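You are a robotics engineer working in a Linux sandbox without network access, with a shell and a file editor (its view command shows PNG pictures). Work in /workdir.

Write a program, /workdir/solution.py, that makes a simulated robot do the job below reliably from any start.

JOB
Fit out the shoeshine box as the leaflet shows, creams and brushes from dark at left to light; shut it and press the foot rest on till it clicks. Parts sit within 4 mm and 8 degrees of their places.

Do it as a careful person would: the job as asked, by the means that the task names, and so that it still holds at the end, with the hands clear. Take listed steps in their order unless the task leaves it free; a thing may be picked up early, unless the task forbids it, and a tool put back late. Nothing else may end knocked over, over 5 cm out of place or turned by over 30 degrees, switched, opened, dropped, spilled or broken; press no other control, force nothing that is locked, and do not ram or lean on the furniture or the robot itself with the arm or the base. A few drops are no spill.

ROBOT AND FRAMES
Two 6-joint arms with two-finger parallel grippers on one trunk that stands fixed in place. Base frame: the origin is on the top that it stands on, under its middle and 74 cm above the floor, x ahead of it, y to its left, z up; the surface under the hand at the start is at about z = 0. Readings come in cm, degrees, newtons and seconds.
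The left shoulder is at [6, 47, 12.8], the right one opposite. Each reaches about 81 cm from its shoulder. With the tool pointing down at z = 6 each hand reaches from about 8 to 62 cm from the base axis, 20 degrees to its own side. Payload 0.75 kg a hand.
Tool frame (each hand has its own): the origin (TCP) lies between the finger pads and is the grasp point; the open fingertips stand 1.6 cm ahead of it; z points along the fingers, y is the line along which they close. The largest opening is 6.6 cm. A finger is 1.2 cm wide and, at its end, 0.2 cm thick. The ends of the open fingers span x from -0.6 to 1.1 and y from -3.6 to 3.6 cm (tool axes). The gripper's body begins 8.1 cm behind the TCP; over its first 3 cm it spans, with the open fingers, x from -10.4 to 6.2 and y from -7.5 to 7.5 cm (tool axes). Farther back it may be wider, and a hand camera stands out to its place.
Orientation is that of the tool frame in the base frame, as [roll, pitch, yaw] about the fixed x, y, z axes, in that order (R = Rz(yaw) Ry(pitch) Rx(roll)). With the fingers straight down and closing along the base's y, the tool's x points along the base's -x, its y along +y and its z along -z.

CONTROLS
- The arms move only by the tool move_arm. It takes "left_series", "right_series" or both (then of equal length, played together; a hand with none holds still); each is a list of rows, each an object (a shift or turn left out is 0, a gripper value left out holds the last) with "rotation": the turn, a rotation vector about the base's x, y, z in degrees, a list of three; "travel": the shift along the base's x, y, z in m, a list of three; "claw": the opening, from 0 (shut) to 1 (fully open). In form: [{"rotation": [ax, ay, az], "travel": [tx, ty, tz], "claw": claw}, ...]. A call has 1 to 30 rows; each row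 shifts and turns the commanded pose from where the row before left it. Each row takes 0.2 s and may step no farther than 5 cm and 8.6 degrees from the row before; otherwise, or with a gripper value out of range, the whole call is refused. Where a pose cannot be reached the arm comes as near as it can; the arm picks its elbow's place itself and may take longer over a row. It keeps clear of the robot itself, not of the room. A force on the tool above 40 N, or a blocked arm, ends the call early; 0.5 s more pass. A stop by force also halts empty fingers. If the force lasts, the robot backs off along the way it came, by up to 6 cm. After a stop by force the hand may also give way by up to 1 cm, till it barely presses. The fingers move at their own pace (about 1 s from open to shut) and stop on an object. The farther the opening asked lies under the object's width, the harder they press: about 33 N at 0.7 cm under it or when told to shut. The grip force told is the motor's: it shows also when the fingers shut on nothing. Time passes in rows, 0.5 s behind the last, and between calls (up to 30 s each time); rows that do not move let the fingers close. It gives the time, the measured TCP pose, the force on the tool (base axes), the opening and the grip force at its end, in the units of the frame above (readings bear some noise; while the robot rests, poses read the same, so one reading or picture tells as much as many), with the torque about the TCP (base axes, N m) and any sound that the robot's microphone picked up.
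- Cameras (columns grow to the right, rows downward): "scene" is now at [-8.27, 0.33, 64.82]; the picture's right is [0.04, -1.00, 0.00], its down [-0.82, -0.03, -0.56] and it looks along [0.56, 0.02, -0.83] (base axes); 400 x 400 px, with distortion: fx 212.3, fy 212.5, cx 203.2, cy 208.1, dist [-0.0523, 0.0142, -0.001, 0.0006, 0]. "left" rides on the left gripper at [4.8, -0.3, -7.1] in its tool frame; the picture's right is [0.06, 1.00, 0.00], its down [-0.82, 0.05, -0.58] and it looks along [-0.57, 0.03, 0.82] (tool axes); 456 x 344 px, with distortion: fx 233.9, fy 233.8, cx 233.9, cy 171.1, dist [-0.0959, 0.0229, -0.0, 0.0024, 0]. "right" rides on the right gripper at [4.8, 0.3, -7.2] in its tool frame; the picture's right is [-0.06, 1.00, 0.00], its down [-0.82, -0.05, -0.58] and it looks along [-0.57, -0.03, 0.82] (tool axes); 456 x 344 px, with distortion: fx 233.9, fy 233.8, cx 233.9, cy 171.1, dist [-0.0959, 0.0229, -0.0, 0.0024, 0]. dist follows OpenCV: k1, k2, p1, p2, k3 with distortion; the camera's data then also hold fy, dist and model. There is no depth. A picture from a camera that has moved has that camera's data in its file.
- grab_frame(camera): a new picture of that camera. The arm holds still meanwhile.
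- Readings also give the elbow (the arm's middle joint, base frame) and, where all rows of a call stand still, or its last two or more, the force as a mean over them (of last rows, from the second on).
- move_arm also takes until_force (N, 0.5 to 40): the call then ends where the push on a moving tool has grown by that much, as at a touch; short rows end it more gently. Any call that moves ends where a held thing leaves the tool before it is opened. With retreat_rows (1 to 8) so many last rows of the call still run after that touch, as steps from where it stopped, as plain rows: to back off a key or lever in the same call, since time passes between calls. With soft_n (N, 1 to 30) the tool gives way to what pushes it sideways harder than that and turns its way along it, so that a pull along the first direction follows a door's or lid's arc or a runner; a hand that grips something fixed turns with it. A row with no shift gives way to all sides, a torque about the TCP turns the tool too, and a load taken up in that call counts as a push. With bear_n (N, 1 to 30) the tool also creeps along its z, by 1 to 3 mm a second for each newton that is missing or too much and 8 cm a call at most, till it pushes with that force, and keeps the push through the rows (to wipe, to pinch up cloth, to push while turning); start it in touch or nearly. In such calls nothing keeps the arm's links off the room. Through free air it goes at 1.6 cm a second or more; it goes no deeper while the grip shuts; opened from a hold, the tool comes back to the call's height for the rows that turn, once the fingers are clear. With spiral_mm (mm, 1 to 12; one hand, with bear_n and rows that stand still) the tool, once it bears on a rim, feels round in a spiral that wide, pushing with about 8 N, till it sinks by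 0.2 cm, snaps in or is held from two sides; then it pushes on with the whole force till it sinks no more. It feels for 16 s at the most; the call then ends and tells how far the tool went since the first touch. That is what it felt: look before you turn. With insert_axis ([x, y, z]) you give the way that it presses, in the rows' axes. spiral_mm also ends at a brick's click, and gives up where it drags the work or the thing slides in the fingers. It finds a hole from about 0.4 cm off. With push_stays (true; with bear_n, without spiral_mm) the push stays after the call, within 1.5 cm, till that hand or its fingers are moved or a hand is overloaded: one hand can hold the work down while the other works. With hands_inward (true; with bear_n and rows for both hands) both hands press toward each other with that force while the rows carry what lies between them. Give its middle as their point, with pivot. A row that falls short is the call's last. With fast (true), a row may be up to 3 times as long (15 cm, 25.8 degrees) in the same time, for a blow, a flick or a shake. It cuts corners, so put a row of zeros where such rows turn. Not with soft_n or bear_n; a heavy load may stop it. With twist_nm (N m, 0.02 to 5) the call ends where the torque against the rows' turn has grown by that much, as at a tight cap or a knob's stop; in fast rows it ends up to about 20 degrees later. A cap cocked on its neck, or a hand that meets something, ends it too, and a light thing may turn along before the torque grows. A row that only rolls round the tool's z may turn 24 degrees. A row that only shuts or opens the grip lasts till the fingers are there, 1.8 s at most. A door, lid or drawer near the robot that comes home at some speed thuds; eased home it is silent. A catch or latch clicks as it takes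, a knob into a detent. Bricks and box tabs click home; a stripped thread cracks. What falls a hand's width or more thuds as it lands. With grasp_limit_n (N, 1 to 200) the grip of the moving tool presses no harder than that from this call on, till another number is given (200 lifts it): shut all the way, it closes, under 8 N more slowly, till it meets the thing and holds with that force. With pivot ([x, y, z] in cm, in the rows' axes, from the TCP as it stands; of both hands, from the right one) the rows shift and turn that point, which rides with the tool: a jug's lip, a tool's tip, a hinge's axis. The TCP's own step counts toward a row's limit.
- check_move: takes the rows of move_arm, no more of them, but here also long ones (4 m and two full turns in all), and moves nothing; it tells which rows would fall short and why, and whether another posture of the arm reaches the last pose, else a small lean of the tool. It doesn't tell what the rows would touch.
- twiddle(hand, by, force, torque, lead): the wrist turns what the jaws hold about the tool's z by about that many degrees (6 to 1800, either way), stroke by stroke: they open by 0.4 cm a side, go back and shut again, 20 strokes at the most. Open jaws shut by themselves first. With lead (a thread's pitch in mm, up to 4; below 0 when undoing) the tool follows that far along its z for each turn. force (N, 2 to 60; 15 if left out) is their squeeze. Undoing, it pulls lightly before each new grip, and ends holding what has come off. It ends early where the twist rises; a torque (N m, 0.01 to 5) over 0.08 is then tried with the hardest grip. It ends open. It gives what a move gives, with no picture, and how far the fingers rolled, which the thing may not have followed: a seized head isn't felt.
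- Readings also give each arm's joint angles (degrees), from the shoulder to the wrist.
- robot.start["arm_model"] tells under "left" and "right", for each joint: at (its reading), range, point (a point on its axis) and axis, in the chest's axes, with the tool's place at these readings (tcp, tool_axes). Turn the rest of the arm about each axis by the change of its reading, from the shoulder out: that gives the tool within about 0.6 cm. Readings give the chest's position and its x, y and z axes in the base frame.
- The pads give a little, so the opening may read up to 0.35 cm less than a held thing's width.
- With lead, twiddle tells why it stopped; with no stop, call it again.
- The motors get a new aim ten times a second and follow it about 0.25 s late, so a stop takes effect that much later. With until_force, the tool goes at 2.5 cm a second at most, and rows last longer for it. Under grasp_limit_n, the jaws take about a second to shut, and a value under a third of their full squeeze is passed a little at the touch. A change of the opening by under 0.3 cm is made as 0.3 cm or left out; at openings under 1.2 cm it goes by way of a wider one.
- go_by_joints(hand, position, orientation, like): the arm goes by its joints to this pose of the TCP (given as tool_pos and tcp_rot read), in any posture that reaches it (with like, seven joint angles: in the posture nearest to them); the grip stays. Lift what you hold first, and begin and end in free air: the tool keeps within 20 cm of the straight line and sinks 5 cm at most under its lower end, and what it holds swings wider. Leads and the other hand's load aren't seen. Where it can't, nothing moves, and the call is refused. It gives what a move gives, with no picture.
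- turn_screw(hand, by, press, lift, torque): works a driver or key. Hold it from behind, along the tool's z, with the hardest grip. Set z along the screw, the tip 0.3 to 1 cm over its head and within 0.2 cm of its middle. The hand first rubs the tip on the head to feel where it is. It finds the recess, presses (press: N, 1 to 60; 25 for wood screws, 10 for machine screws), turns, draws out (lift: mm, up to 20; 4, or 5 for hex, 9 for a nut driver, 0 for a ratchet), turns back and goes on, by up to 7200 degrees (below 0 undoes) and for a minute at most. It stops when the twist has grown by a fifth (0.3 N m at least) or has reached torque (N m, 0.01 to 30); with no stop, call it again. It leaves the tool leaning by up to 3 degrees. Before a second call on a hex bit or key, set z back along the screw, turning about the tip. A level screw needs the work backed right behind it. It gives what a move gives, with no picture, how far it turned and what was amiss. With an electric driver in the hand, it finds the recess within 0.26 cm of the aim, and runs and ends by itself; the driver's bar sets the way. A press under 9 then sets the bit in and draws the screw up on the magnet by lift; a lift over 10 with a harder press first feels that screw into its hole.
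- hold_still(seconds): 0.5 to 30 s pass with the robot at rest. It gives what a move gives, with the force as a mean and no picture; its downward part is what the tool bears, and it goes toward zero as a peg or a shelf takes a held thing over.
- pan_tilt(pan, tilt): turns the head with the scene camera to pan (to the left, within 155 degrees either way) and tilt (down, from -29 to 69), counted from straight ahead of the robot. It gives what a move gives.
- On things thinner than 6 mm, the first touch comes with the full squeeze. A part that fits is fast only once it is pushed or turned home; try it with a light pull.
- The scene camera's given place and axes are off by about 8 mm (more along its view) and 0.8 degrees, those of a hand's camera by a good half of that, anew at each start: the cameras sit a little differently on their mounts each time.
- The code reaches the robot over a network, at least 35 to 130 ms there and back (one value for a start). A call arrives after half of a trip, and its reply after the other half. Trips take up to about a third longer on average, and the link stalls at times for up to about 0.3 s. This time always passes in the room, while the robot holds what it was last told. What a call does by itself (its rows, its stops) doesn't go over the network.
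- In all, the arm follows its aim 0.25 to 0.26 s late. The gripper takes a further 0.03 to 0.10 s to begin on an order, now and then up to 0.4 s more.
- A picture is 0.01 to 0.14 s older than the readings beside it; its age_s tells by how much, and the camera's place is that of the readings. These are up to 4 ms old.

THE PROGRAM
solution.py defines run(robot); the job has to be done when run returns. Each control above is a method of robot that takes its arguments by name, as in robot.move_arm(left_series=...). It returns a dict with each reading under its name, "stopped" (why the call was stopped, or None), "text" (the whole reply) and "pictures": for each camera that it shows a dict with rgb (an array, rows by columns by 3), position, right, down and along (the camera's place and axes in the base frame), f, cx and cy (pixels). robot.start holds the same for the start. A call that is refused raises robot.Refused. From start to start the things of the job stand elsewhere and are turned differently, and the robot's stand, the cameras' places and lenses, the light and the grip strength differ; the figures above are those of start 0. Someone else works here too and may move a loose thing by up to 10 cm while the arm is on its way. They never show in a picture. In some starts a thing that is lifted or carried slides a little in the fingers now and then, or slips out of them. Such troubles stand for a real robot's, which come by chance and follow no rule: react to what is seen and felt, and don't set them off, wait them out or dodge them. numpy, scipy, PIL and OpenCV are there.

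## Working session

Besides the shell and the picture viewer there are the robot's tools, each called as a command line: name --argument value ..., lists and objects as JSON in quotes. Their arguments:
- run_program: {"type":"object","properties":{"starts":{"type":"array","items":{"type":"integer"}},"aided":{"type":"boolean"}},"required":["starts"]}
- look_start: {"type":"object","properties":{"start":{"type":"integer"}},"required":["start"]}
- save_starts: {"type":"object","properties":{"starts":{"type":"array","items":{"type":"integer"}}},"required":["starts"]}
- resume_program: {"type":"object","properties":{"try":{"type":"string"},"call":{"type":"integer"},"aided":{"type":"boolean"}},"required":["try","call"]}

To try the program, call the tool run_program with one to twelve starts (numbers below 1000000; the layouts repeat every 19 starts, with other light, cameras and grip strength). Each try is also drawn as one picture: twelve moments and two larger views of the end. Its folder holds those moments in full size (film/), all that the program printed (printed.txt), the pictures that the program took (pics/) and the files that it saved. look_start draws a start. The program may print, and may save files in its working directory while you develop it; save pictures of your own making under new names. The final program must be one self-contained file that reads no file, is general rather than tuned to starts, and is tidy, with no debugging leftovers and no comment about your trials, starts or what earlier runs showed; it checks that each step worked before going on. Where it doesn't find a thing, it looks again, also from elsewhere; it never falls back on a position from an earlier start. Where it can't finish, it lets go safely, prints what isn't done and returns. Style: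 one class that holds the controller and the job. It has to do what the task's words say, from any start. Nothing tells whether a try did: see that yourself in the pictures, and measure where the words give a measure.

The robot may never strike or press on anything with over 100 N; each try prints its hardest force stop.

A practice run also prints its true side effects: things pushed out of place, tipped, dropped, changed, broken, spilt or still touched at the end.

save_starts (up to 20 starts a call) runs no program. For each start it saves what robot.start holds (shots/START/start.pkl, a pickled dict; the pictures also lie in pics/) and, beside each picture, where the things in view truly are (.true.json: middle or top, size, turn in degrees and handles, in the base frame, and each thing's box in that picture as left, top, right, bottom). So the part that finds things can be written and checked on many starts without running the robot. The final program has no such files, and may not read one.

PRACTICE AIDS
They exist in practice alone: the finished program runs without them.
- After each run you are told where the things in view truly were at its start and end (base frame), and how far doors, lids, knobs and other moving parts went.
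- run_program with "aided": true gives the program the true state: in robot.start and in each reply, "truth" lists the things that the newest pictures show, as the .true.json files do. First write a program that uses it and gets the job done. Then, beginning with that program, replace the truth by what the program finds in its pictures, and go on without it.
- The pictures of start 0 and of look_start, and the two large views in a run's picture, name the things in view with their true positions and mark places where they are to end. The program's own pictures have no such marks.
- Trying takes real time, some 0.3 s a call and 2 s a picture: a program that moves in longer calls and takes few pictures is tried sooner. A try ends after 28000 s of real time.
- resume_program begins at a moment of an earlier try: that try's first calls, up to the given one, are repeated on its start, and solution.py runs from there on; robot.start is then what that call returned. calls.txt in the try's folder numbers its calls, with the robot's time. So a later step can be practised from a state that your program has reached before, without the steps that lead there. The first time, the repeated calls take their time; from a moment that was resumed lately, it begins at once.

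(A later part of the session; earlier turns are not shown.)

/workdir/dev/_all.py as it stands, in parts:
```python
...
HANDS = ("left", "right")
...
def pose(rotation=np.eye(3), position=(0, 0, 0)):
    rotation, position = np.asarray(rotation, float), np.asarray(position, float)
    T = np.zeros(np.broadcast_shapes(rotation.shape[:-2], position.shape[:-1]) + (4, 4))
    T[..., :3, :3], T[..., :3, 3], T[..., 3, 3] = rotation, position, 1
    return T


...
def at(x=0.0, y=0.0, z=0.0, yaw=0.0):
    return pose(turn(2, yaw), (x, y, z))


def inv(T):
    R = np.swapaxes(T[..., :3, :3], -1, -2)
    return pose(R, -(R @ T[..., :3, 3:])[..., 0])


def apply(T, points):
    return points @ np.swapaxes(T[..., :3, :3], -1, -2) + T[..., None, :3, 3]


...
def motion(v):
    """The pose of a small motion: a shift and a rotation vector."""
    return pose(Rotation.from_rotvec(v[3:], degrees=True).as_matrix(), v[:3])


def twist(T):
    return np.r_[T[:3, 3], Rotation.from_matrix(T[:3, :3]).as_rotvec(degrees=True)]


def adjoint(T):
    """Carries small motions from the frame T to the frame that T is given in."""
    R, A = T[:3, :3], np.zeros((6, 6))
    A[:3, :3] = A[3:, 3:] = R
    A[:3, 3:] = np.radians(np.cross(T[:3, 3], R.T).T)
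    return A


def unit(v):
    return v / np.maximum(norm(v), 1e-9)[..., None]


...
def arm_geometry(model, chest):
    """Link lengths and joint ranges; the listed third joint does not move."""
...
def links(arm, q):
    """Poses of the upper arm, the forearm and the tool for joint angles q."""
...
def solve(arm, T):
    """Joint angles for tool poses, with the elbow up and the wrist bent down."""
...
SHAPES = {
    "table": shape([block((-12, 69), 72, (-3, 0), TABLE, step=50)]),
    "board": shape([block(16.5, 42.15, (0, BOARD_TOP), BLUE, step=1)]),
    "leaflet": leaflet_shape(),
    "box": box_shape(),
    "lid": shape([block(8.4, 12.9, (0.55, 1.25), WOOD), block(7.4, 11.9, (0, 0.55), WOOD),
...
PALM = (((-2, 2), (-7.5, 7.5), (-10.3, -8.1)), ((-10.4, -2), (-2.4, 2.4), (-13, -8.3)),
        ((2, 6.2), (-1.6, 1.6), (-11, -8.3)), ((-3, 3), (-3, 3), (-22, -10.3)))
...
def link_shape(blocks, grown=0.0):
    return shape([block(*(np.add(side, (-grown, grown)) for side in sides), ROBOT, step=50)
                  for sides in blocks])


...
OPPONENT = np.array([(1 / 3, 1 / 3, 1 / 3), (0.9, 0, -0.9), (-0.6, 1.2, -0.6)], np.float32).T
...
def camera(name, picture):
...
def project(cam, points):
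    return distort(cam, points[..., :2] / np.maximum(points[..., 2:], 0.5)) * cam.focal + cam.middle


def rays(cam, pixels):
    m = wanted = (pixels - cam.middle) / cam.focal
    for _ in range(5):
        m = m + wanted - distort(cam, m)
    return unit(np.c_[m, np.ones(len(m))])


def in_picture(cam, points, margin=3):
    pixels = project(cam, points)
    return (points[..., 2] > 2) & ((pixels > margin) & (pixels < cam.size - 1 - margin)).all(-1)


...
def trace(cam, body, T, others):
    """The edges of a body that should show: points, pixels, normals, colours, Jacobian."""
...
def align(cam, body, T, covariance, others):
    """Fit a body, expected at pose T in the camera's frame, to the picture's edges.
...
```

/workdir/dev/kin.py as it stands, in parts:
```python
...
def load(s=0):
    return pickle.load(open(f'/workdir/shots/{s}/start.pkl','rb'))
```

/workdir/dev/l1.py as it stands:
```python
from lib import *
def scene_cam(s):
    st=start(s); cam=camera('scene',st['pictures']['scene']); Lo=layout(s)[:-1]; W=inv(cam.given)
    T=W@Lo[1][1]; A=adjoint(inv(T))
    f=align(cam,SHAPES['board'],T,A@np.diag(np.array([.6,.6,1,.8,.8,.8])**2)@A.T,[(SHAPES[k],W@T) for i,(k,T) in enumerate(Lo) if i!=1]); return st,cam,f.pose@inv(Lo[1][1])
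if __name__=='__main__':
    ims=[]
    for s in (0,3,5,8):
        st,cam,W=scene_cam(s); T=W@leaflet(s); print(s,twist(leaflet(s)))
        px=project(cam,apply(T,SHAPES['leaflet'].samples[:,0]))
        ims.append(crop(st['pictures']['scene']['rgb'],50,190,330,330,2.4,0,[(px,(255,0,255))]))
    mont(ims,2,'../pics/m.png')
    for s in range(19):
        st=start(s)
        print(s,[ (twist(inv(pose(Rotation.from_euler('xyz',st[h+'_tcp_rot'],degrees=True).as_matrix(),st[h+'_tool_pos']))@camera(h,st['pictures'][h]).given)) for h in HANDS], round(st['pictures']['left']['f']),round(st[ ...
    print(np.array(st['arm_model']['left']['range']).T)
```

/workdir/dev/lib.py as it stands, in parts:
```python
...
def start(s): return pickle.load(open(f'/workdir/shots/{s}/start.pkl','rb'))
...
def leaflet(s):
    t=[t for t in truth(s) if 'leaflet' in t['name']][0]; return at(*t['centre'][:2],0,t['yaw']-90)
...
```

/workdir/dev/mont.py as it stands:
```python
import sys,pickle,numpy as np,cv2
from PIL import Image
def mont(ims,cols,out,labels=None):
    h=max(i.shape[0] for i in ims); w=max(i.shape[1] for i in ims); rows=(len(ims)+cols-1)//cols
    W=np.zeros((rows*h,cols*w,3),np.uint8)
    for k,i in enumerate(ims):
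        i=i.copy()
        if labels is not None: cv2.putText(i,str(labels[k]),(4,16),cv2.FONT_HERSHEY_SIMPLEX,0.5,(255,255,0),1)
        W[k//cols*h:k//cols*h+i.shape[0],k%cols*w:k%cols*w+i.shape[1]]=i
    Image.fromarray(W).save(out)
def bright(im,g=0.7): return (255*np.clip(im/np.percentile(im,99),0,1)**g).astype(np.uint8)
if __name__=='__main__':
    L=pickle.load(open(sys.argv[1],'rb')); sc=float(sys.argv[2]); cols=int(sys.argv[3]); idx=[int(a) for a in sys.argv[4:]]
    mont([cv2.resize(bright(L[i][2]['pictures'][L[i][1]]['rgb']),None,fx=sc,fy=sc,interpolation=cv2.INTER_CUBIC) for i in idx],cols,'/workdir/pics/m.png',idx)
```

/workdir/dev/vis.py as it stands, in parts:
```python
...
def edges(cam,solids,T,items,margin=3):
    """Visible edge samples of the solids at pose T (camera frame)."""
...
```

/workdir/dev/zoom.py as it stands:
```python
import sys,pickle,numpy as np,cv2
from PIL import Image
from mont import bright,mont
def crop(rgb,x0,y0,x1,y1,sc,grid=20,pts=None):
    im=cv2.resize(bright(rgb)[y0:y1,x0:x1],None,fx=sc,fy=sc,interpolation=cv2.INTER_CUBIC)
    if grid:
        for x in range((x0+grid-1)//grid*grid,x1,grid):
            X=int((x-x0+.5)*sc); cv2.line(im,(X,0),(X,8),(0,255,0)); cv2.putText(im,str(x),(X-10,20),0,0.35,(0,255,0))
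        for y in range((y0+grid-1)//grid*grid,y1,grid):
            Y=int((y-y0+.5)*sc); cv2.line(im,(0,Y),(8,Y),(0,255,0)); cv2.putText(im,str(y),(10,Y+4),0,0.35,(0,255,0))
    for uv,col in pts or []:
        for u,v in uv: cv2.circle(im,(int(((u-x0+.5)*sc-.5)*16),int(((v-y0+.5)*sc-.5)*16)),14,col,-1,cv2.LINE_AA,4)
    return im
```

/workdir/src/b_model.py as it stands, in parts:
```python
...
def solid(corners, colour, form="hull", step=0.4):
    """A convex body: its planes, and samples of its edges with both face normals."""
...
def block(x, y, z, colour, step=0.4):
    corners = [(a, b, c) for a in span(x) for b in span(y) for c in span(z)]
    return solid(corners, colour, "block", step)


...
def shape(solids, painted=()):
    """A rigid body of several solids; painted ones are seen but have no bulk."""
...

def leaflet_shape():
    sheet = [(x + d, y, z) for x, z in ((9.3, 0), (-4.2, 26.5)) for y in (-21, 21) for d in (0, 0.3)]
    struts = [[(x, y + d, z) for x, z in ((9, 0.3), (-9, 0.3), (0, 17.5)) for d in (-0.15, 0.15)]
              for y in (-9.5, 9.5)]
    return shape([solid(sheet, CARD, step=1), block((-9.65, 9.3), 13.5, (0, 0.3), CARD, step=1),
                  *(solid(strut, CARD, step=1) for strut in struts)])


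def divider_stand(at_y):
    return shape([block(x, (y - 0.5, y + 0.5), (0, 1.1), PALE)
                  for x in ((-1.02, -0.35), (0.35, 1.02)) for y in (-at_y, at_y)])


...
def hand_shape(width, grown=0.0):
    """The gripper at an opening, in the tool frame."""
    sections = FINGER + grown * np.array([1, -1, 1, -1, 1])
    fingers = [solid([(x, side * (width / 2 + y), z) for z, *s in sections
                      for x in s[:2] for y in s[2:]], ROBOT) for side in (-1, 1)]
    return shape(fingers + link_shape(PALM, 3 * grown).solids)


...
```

View /workdir/pics/m.png

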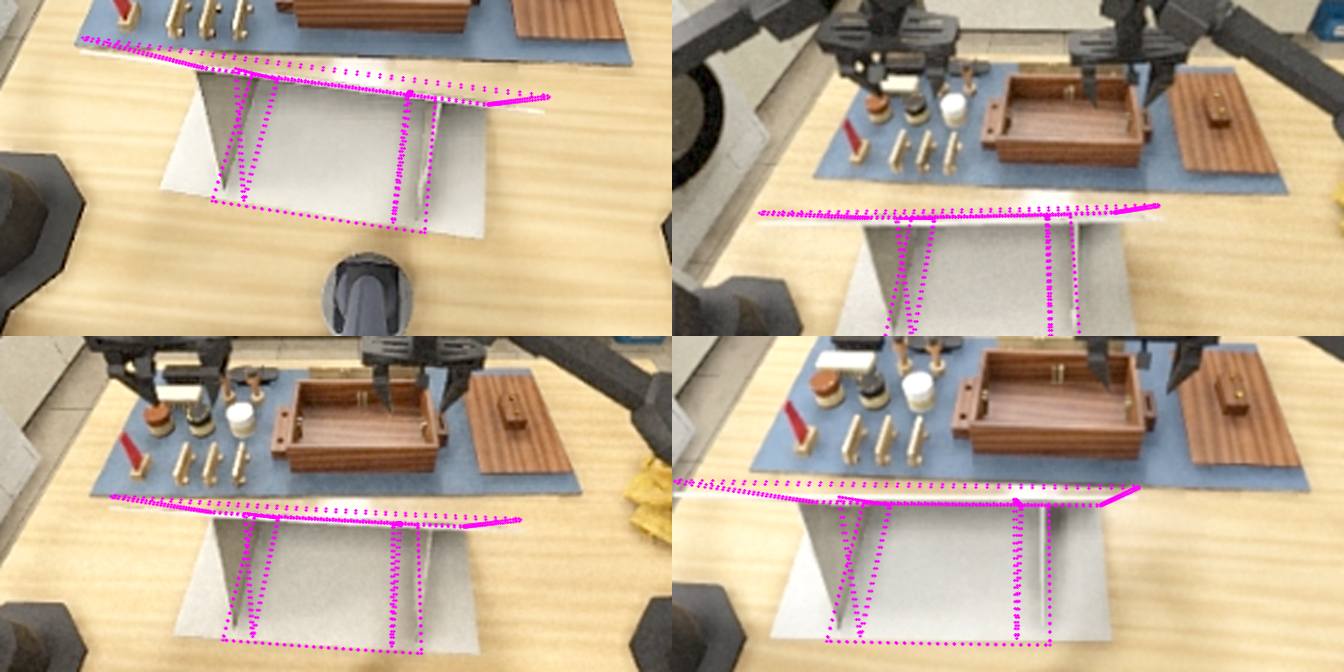

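```bash
cd /workdir/dev; cat > l2.py <<'E'
from l1 import *
L=pickle.load(open('../runs/005_start0/log.pkl','rb'))
ims=[]
for i in (0,5,6,11):
    cam=camera('x',L[i][2]['pictures'][L[i][1]]); T=inv(cam.given)@leaflet(0)
    p=apply(T,SHAPES['leaflet'].samples[:,0]); px=project(cam,p[in_picture(cam,p)])
    ims.append(crop(L[i][2]['pictures'][L[i][1]]['rgb'],0,0,456,344,1,0,[(px,(255,0,255))]))
for s in (3,6):
    st,cam,W=scene_cam(s); ims.append(cv2.resize(st['pictures']['scene']['rgb'][190:362,70:298],None,fx=2,fy=2,interpolation=cv2.INTER_CUBIC))
mont(ims,3,'../pics/m.png')
for s in range(19): print(s,start(s)['head pan, tilt'],np.array(start(s)['pictures']['scene']['position']),start(s)['chest position'],start(s)['left_tool_pos'],start(s)['right_tool_pos'])
E
python3 l2.py
```

```text
0 [2.4, 55.6] [-8.27  0.33 64.82] [0.01, -0.01, 12.82] [28.89, 75.38, 27.3] [27.67, -8.27, 28.02]
1 [-0.3, 47.1] [-7.33 -0.04 66.04] [-0.01, -0.0, 12.81] [28.41, 21.15, 31.39] [34.63, -6.25, 23.47]
2 [0.8, 49.5] [-7.58  0.13 65.69] [0.01, -0.01, 12.82] [28.83, 75.27, 22.64] [34.48, -7.1, 23.52]
3 [3.0, 39.6] [-6.68  0.48 67.21] [-0.01, 0.02, 12.8] [28.63, 20.82, 30.55] [34.4, -7.46, 23.51]
4 [-1.7, 56.5] [-8.38 -0.21 64.7 ] [0.0, -0.01, 12.79] [28.78, 75.36, 22.9] [34.4, -7.73, 26.08]
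5 [-1.2, 42.8] [-6.94 -0.19 66.7 ] [0.0, 0.02, 12.79] [29.08, 20.21, 30.22] [34.27, -8.01, 23.55]
6 [-2.6, 56.1] [-8.34 -0.34 64.75] [0.01, 0.01, 12.79] [29.23, 19.98, 29.85] [33.65, -10.42, 23.59]
7 [0.1, 46.8] [-7.3   0.01 66.09] [-0.01, 0.02, 12.82] [34.99, 22.9, 23.72] [27.75, -7.6, 26.02]
8 [1.9, 45.5] [-7.18  0.31 66.29] [-0.0, -0.0, 12.81] [28.81, 75.31, 25.93] [33.75, -10.08, 23.59]
9 [0.4, 50.7] [-7.7   0.06 65.51] [-0.0, -0.01, 12.82] [28.61, 75.08, 26.76] [33.79, -9.85, 23.56]
10 [1.9, 50.3] [-7.67  0.28 65.56] [0.0, -0.01, 12.81] [28.79, 75.3, 22.75] [34.52, -6.96, 23.54]
11 [1.4, 59.0] [-8.69  0.18 64.38] [-0.01, 0.01, 12.79] [28.79, 75.27, 22.64] [28.04, -6.7, 27.73]
12 [-2.9, 47.7] [-7.39 -0.43 65.95] [0.01, -0.01, 12.79] [22.83, 67.74, 28.25] [27.14, -9.66, 27.69]
13 [5.1, 57.5] [-8.52  0.67 64.57] [-0.01, 0.0, 12.79] [28.83, 75.41, 25.97] [33.2, -11.72, 23.62]
14 [1.9, 50.5] [-7.69  0.27 65.54] [0.0, 0.02, 12.78] [28.81, 75.28, 22.89] [34.35, -7.54, 23.47]
15 [2.0, 52.5] [-7.91  0.29 65.25] [-0.0, -0.0, 12.81] [28.76, 75.31, 22.64] [34.71, -5.95, 23.5]
16 [0.2, 44.5] [-7.08  0.05 66.44] [-0.02, -0.01, 12.81] [28.79, 75.32, 22.57] [33.99, -9.42, 23.59]
17 [0.7, 56.7] [-8.39  0.1  64.68] [-0.01, 0.0, 12.81] [39.42, 29.6, 23.72] [33.63, -10.44, 23.58]
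18 [2.4, 48.3] [-7.46  0.35 65.86] [-0.0, 0.01, 12.8] [34.54, 23.51, 23.69] [33.72, -10.11, 23.52]
```

View /workdir/pics/m.png

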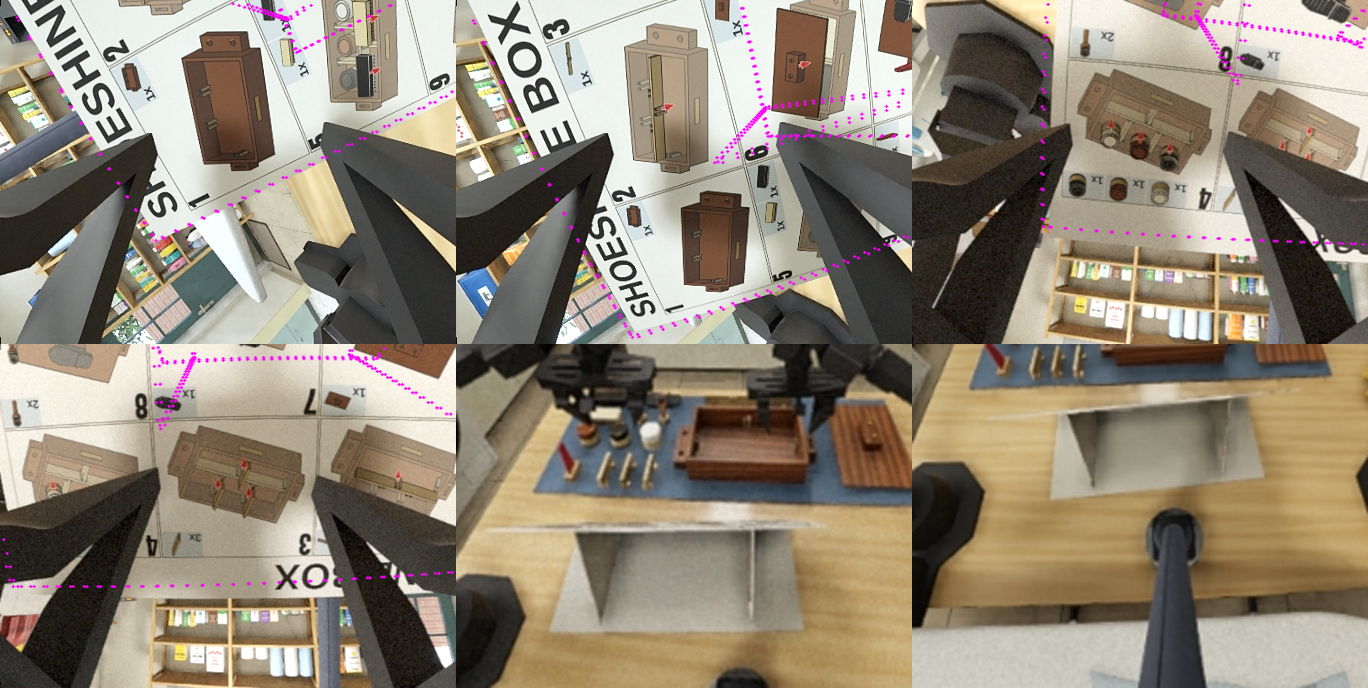

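```bash
cd /workdir/dev; cat > l3.py <<'E'
from l1 import *
V=[]
for s in range(19):
    st,cam,W=scene_cam(s); im=np.log(cam.image)@OPPONENT; im[...,1]*=2
    g=np.sqrt((cv2.Sobel(im,-1,1,0)**2+cv2.Sobel(im,-1,0,1)**2).sum(2)); V.append((st,cam,W@leaflet(s),np.minimum(g,1.5)))
def sc(segs):
    P=np.vstack([np.linspace(a,b,25) for a,b in segs]); r=0
    for st,cam,T,g in V:
        p=project(cam,apply(T,P)).astype(np.float32); r+=cv2.remap(g,p[None,:,0],p[None,:,1],1).mean()
    return r/len(V)
def scan(name,f,vals):
    r=[sc(f(v)) for v in vals]; print(name,vals[np.argmax(r)].round(2),np.round(r,2))
scan('back x',lambda v:[((v,-18,.3),(v,18,.3))],np.arange(-11,-8,.25))
scan('half w',lambda v:[((-9,s*v,.3),(0,s*v,.3)) for s in(-1,1)],np.arange(18,23,.25))
scan('top x',lambda v:[((v,s*17,26.5),(v,s*20.5,26.5)) for s in(-1,1)],np.arange(-9,-2,.25))
scan('strut foot y',lambda v:[((-7,s*v,.3),(0,s*v,.3)) for s in(-1,1)],np.arange(10,16,.25))
from scipy.optimize import minimize
best=[]
for y in (12.3,12.6,13):
 for x0 in np.arange(-9.5,-5,.5):
  for x1 in np.arange(-7,3,.5):
    best.append((sc([((x0,s*y,.3),(x1,s*y,15)) for s in(-1,1)]),y,x0,x1))
print(np.array(sorted(best)[-5:]))
E
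python3 l3.py
```

```text
back x -9.75 [0.35 0.45 0.64 0.88 1.13 1.3  1.26 1.04 0.69 0.37 0.22 0.18]
half w 20.75 [0.13 0.12 0.12 0.12 0.13 0.16 0.23 0.35 0.54 0.77 0.96 1.04 1.01 0.86 0.7  0.59 0.54 0.51 0.48 0.44]
top x -5.0 [0.29 0.29 0.3  0.32 0.3  0.29 0.29 0.28 0.29 0.32 0.39 0.55 0.76 0.83 0.82 0.76 0.88 0.79 0.63 0.55 0.53 0.52 0.52 0.51 0.53 0.58 0.65 0.74]
strut foot y 12.25 [0.24 0.26 0.28 0.3  0.33 0.37 0.43 0.5  0.57 0.62 0.58 0.55 0.59 0.55 0.51 0.46 0.41 0.38 0.37 0.36 0.35 0.33 0.31 0.3 ]
[[ 0.85 13.   -6.5  -2.5 ]
 [ 0.85 12.3  -8.   -3.5 ]
 [ 0.85 12.3  -7.5  -4.  ]
 [ 0.86 12.6  -7.   -3.5 ]
 [ 0.87 12.6  -7.5  -3.  ]]
```

```bash
cd /workdir; python3 - <<'E'
import re
s=open('src/b_model.py').read()
a=s.index('def leaflet_shape'); b=s.index('def divider_stand')
s=s[:a]+'''def leaflet_shape():
    sheet = [(x + d, y, z) for x, z in ((8.5, 0.3), (-5.5, 26.5)) for y in (-21, 21) for d in (0, 0.4)]
    struts = [[(x, y + d, z) for x, z in ((8.5, 0.3), (-7.5, 0.3), (-1.8, 19.5)) for d in (-0.15, 0.15)]
              for y in (-12.5, 12.5)]
    return shape([solid(sheet, CARD, step=1), block(9.65, 21, (0, 0.3), CARD, step=1),
                  *(solid(strut, CARD, step=1) for strut in struts)])


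'''+s[b:]
open('src/b_model.py','w').write(s)
E
cd dev; cat > f3.py <<'E'
from lib import *
def rd(r,h): return pose(Rotation.from_euler('xyz',r[h+'_tcp_rot'],degrees=True).as_matrix(),r[h+'_tool_pos'])
MOUNT={h:inv(rd(start(0),h))@camera(h,start(0)['pictures'][h]).given for h in HANDS}
if __name__=='__main__':
    L=pickle.load(open('../runs/007_start0/log.pkl','rb')); ims=[]
    for i,w in ((17,6.61),(14,3.3),(15,.66),(6,3.3),(7,1.65),(9,0)):
        h=L[i][1]; pic=L[i][2]['pictures'][h]; cam=camera(h,pic); b=shape(hand_shape(w).solids[:2]); e=trace(cam,b,inv(MOUNT[h]),[])
        ims.append(crop((255*(pic['rgb']/255)**.6).astype(np.uint8),70 if w>6 else 120,110,270 if w>6 else 320,260,2.3,0,[(e.pixel,(255,0,255))]))
    mont(ims,3,'../pics/m.png')
E
python3 f3.py
```

```text
(no output)
```

View /workdir/pics/m.png

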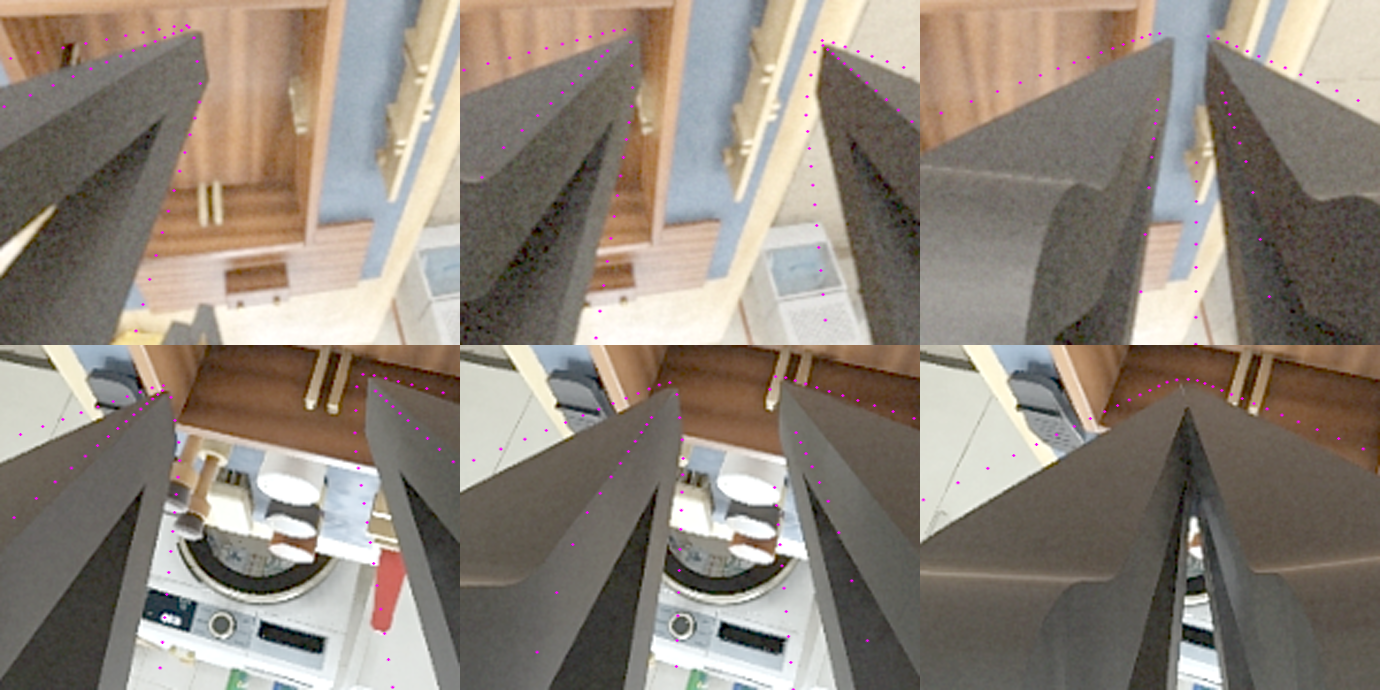

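```bash
cd /workdir/dev; cat > f4.py <<'E'
from f3 import *
from scipy.optimize import least_squares
L=pickle.load(open('../runs/007_start0/log.pkl','rb'))
V=[((s,h),6.61,camera(h,start(s)['pictures'][h])) for s in range(19) for h in HANDS]
V+=[((0,L[i][1]),w,camera(L[i][1],L[i][2]['pictures'][L[i][1]])) for i,w in ((17,6.61),(14,3.305),(5,4.96),(6,3.305),(7,1.65))]
keys=sorted({v[0] for v in V}); 
def sections(p): return np.array([(1.6,p[0],p[1],0,p[2]),(-3.4,p[3],p[4],p[5],p[6])])
def fingers(p,w): return shape([solid([(x,side*(w/2+y),z) for z,*s in sections(p) for x in s[:2] for y in s[2:]],ROBOT,step=.25) for side in(-1,1)])
def lines(p,w,s):
    (z0,x0,x1,a0,t0),(z1,X0,X1,a1,t1)=sections(p); f=lambda x,y,z:(x,s*(w/2+y),z)
    return np.array([(f(x1,t0,z0),f(X1,t1,z1)),(f(x0,a0,z0),f(x1,a0,z0)),(f(x0,a0,z0),f(X0,a1,z1))])
p=np.array([-.5,.9,.15,-2,2.2,.25,1.8]); M={k:np.zeros(6) for k in keys}
for it in range(4):
    obs=[]
    for k,w,cam in V:
        T=inv(MOUNT[k[1]]@motion(M[k]))
        for s in(-1,1):
            for j,(a,b) in enumerate(lines(p,w,s)):
                t=np.linspace(.2,.8,4) if j==1 else np.linspace(.08,.7,12)
                P=apply(T,a+t[:,None]*(b-a)); px=project(cam,P); n=unit(px[-1]-px[0])[::-1]*(-1,1)
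                c=project(cam,apply(T,np.array([[.3,s*(w/2+.5),-1.]])))[0]
                if n@(px[len(px)//2]-c)<0: n=-n
                R=(12,6,3,3)[it]; off=np.arange(-R-2,R+2.1,.5); q=(px[:,None]+off[:,None]*n).astype(np.float32)
                pr=cv2.remap(cam.image.mean(2),q[...,0],q[...,1],1); d=pr[:,4:]-pr[:,:-4]+2*(pr[:,3:-1]-pr[:,1:-3]); i=d[:,1:-1].argmax(1)+1; r=np.arange(len(i))
                A,B,C=d[r,i-1],d[r,i],d[r,i+1]; o=off[2:-2][i]+.25*(A-C)/np.minimum(A-2*B+C,-1e-6); ok=(B>60)&(abs(o)<R)
                if ok.any(): obs.append((k,w,s,j,rays(cam,(px+o[:,None]*n)[ok])))
    sig=np.array([.25,.25,.25,.35,.35,.35])
    def res1(p,m,O):
        T=inv(MOUNT[O[0][0][1]]@motion(m)); out=[]
        for k,w,s,j,r in O:
            a,b=apply(T,lines(p,w,s)[j]); out.append(r@unit(np.cross(a,b))*234)
        return np.concatenate(out)
    for g in range(4):
        N=7+6*len(keys); H=np.zeros((N,N)); gr=np.zeros(N); allr=[]
        for i,k in enumerate(keys):
            O=[o for o in obs if o[0]==k]; r=res1(p,M[k],O); J=np.array([(res1(p+e[:7]*1e-4,M[k]+e[7:]*1e-4,O)-r)/1e-4 for e in np.eye(13)]).T
            wt=1/(1+(r/(3,1.5,.7,.7)[it])**2); ix=np.r_[0:7,7+6*i:13+6*i]; H[np.ix_(ix,ix)]+=(J.T*wt)@J; gr[ix]+=J.T@(wt*r); H[ix[7:],ix[7:]]+=1/sig**2; gr[ix[7:]]+=M[k]/sig**2; allr.append(r)
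        H[:7,:7]+=np.eye(7)*1; d=-np.linalg.solve(H,gr); p=p+d[:7]
        for i,k in enumerate(keys): M[k]=M[k]+d[7+6*i:13+6*i]
    print(p,np.sqrt(np.diag(np.linalg.inv(H)))[:7],np.median(abs(np.concatenate(allr))))
A=np.array([M[k] for k in keys]); print(A[::2].mean(0),A[1::2].mean(0),A.std(0)); print(A[:8]); print(np.sqrt(np.diag(np.linalg.inv(H)))[-6:])
E
python3 f4.py
```

```text
[-0.24  0.87  0.12 -2.07  1.98  0.51  2.16] [0.04 0.06 0.14 0.08 0.07 0.03 0.19] 0.4827761848601674
[-0.17  0.85  0.18 -2.01  1.89  0.53  2.28] [0.04 0.05 0.12 0.07 0.06 0.02 0.14] 0.19447992445765216
[-0.13  0.89  0.13 -1.97  1.89  0.52  2.33] [0.04 0.06 0.13 0.07 0.06 0.03 0.14] 0.1280569686745538
[-0.11  0.89  0.15 -1.94  1.9   0.52  2.34] [0.04 0.05 0.12 0.07 0.06 0.03 0.14] 0.11184322253167055
[ 0.04  0.05 -0.02  0.    0.04  0.07] [ 0.   -0.01 -0.04 -0.02 -0.04  0.03] [0.27 0.28 0.39 0.11 0.1  0.21]
[[-0.15 -0.05 -0.15 -0.    0.    0.35]
 [-0.05 -0.17  0.5  -0.04 -0.21  0.17]
 [-0.17  0.38 -0.03 -0.14 -0.07  0.25]
 [-0.37  0.04 -0.04 -0.02 -0.14  0.08]
 [ 0.04  0.19  0.14 -0.11  0.13 -0.09]
 [-0.07 -0.02  0.28 -0.14  0.05 -0.21]
 [ 0.01  0.36  0.43 -0.   -0.05  0.47]
 [-0.41 -0.29 -0.62  0.11 -0.15  0.06]]
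[0.05 0.05 0.04 0.29 0.3  0.13]
```

```bash
cd /workdir/dev; cat > f5.py <<'E'
from f3 import *
L=pickle.load(open('../runs/007_start0/log.pkl','rb'))
S=np.array([(1.6,-.11,.89,0,.15),(-4.4,-2.3,2.1,.62,2.75),(-7,-2.3,2.1,.62,2.75)])
def fingers(w): return shape([solid([(x,side*(w/2+y),z) for z,*s in S for x in s[:2] for y in s[2:]],ROBOT,step=.25) for side in(-1,1)])
import re
print(open('../runs/007_start0/calls.txt').read()[:1500])
print(open('f2.py').read())
E
python3 f5.py; ls ../runs/007_start0/ ../runs/007_start0/pics | head -30
```

```text
1 2.2 s move_arm
2 5.2 s move_arm
3 9.7 s move_arm
4 12.7 s move_arm
5 14.1 s move_arm
6 14.2 s grab_frame
7 16.4 s move_arm
8 16.6 s grab_frame
9 18.8 s move_arm
10 18.9 s grab_frame
11 21.1 s move_arm
12 21.2 s grab_frame
13 23.4 s move_arm
14 23.5 s grab_frame
15 24.8 s move_arm
16 24.9 s grab_frame
17 26.1 s move_arm
18 26.2 s grab_frame
19 27.4 s move_arm
20 27.5 s grab_frame
21 28.7 s move_arm
22 28.8 s grab_frame
23 30.0 s move_arm
24 30.1 s grab_frame
25 31.6 s move_arm
26 31.7 s grab_frame
27 33.9 s move_arm
28 34.0 s grab_frame
29 36.2 s move_arm
30 36.4 s grab_frame
31 36.5 s grab_frame
32 38.3 s move_arm
33 41.3 s move_arm
34 42.7 s move_arm
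35 42.8 s grab_frame
36 44.3 s move_arm
37 44.4 s grab_frame
38 45.6 s move_arm
39 45.7 s grab_frame
40 47.5 s move_arm
41 47.6 s grab_frame
42 49.2 s move_arm
43 50.9 s move_arm
44 51.7 s move_arm
45 52.5 s move_arm
46 53.5 s move_arm
47 54.5 s move_arm
48 55.4 s move_arm
49 56.4 s move_arm
50 57.2 s move_arm
51 58.0 s move_arm
52 58.8 s move_arm
53 59.8 s move_arm
54 60.6 s move_arm
55 61.4 s move_arm
56 62.2 s move_arm
57 63.0 s move_arm
58 64.0 s move_arm
59 64.8 s move_arm
60 65.6 s move_arm
61 66.4 s move_arm
62 67.2 s move_arm
63 68.0 s move_arm
64 68.8 s move_arm
65 69.7 s move_arm
66 70.5 s move_arm
67 71.3 s move_arm
68 72.1 s move_arm
69 73.0 s move_arm
70 73.8 s move_arm
71 74.6 s move_arm
72 75.4 s move_arm
73 76.2 s move_arm
74 77.1 s move_arm
75 77.9 s move_arm
76 78.7 s move_arm
77 79.6 s move_arm
78 80.4 s mov
from g2 import *
from kin import Arm
L7=pickle.load(open('../runs/007_start0/log.pkl','rb'))
A=Arm(load(0),'right')
Q={0:([42.5, 20.4, 0.0, 78.3, 11.3, 47.4, 121.9],6.6),1:([42.5, 20.4, 0.0, 78.9, 12.5, 46.5, 76.0],6.6),2:([42.4, 20.4, 0.0, 79.2, 14.0, 46.5, 29.5],6.6),3:([42.2, 20.6, 0.0, 78.6, 15.1, 48.0, -16.2],6.6),4:([42.2, 21.1, 0.0, 77.5, 14.7, 49.6, -60.9],6.6),10:([42.0, 21.2, 0.0, 77.2, 14.8, 49.6, -61.2],0),11:([42.0, 21.3, 0.0, 77.7, 15.1, 48.2, -17.1],0),12:([42.0, 21.2, 0.0, 78.5, 14.4, 46.8, 28.7],0)}
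S=box(dz=3,dw=5.5,so=1.95,hx=3.2)
c=getcam(0,L7)
th,q,sd,E=fit([(c,lambda th:[(S,inv(about(c.tcp,th)@c.T)@Tb,1)])],[.5,.5,.5,1,1,1],[0,0,0,2,-2,-.7]); print(th,q)
Tc=about(c.tcp,th)@c.T
ims=[]
for i in [0,1,2,3,4,11]:
    c=getcam(i,L7); p,R=A.fk(Q[i][0]); w=Q[i][1]
    T0=inv(Tc)@about(p,np.array([.15,.25,-.35,.9,.9,-1.7]))@pose(R,p)
    F=[finger(1,w),finger(-1,w)]
    t,q,sd,E=fit([(c,lambda th:[(F,T0@about(np.zeros(3),th),1)])],[.3,.3,.3,.5,.5,.5],coarse=12); T=T0@about(np.zeros(3),t); print(t,q)
    X=[cub(-2,2,-7.5,7.5,-10.3,-8.1,3)]; Y=[cub(-10.4,-6,-2.3,2.3,-12,-8.1,3)]; Z=[cub(3.5,6.2,-1.5,1.5,-9,-6.5,3)]
    ims.append(crop(c.rgb,160,40,360,240,3,0,[(edges(c,s,T,[(s,T)])['uv'],col) for s,col in[(F,(0,255,0)),(X,(255,0,0)),(Y,(0,255,255)),(Z,(255,255,0))]]))
mont(ims,3,'../pics/m.png')

../runs/007_start0/:
calls.txt
film
film.png
log.pkl
pics
printed.txt
solution.py

../runs/007_start0/pics:
000_left.json
000_left.png
000_right.json
000_right.png
000_scene.json
000_scene.png
008_left.json
008_left.png
010_left.json
010_left.png
013_left.json
013_left.png
015_left.json
015_left.png
017_left.json
017_left.png
020_right.json
020_right.png
022_right.json
022_right.png
```

```bash
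cd /workdir/dev; cat > f5.py <<'E'
from f3 import *
L=pickle.load(open('../runs/007_start0/log.pkl','rb'))
S=np.array([(1.6,-.11,.89,0,.15),(-4.4,-2.3,2.1,.62,2.75),(-7,-2.3,2.1,.62,2.75)])
def fingers(w): return shape([solid([(x,side*(w/2+y),z) for z,*s in S for x in s[:2] for y in s[2:]],ROBOT,step=.4) for side in(-1,1)])
Q={0:([42.5, 20.4, 0.0, 78.3, 11.3, 47.4, 121.9],6.6),1:([42.5, 20.4, 0.0, 78.9, 12.5, 46.5, 76.0],6.6),2:([42.4, 20.4, 0.0, 79.2, 14.0, 46.5, 29.5],6.6),3:([42.2, 20.6, 0.0, 78.6, 15.1, 48.0, -16.2],6.6),4:([42.2, 21.1, 0.0, 77.5, 14.7, 49.6, -60.9],6.6),10:([42.0, 21.2, 0.0, 77.2, 14.8, 49.6, -61.2],0),11:([42.0, 21.3, 0.0, 77.7, 15.1, 48.2, -17.1],0),12:([42.0, 21.2, 0.0, 78.5, 14.4, 46.8, 28.7],0)}
st=start(0); A=arm_geometry(st['arm_model']['right'],np.array(st['chest position'])); ims=[]
for i in (0,1,2,3,4,12):
    pic=L[i][2]['pictures']['left']; cam=camera('left',pic); Tb=at(47,-.5,.9); T=inv(cam.given)@Tb; Ad=adjoint(inv(T)@motion(np.array([0,0,-12,0,0,0.])))
    f=align(cam,SHAPES['box'],T,Ad@np.diag(np.array([.5,.5,.5,2,2,2])**2)@Ad.T,[]); W=f.pose@inv(Tb)
    T=W@links(A,np.array(Q[i][0])[[0,1,3,4,5,6]])[2]@motion(np.array([0,0,0,0,0,0.])); b=fingers(Q[i][1])
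    g=align(cam,b,T,np.diag(np.array([.4,.4,.4,1,1,1.5])**2),[]); print(f.quality,g.quality,twist(inv(T)@g.pose))
    pb=link_shape(PALM); P=np.vstack([block(*s,ROBOT).samples[:,0] for s in PALM])
    ims.append(crop((255*(pic['rgb']/255)**.6).astype(np.uint8),170,20,350,220,2.5,0,[(g.edges.pixel,(255,0,255)),(project(cam,apply(g.pose,P)),(0,255,0))]))
mont(ims,3,'../pics/m.png')
E
python3 f5.py
```

```text
0.758764891905498 0.6078034069866403 [ 0.41  0.52 -0.18  0.7  -0.14  1.56]
0.7613804563172067 0.5347463375296224 [-0.15  0.44 -0.06  0.26  0.79  2.34]
0.7641124963555234 0.604542638208945 [-0.41  0.12 -0.12 -0.26  0.97  2.48]
0.749974042711527 0.5981751792669644 [-0.13 -0.13  0.02 -0.15  0.3   0.7 ]
0.7573729501246655 0.6631117688411333 [-0.15 -0.31 -0.14 -0.34  0.04  2.59]
0.7638468682362695 0.5212575804816098 [-0.39  0.03 -0.2  -0.04  0.68  1.96]
```

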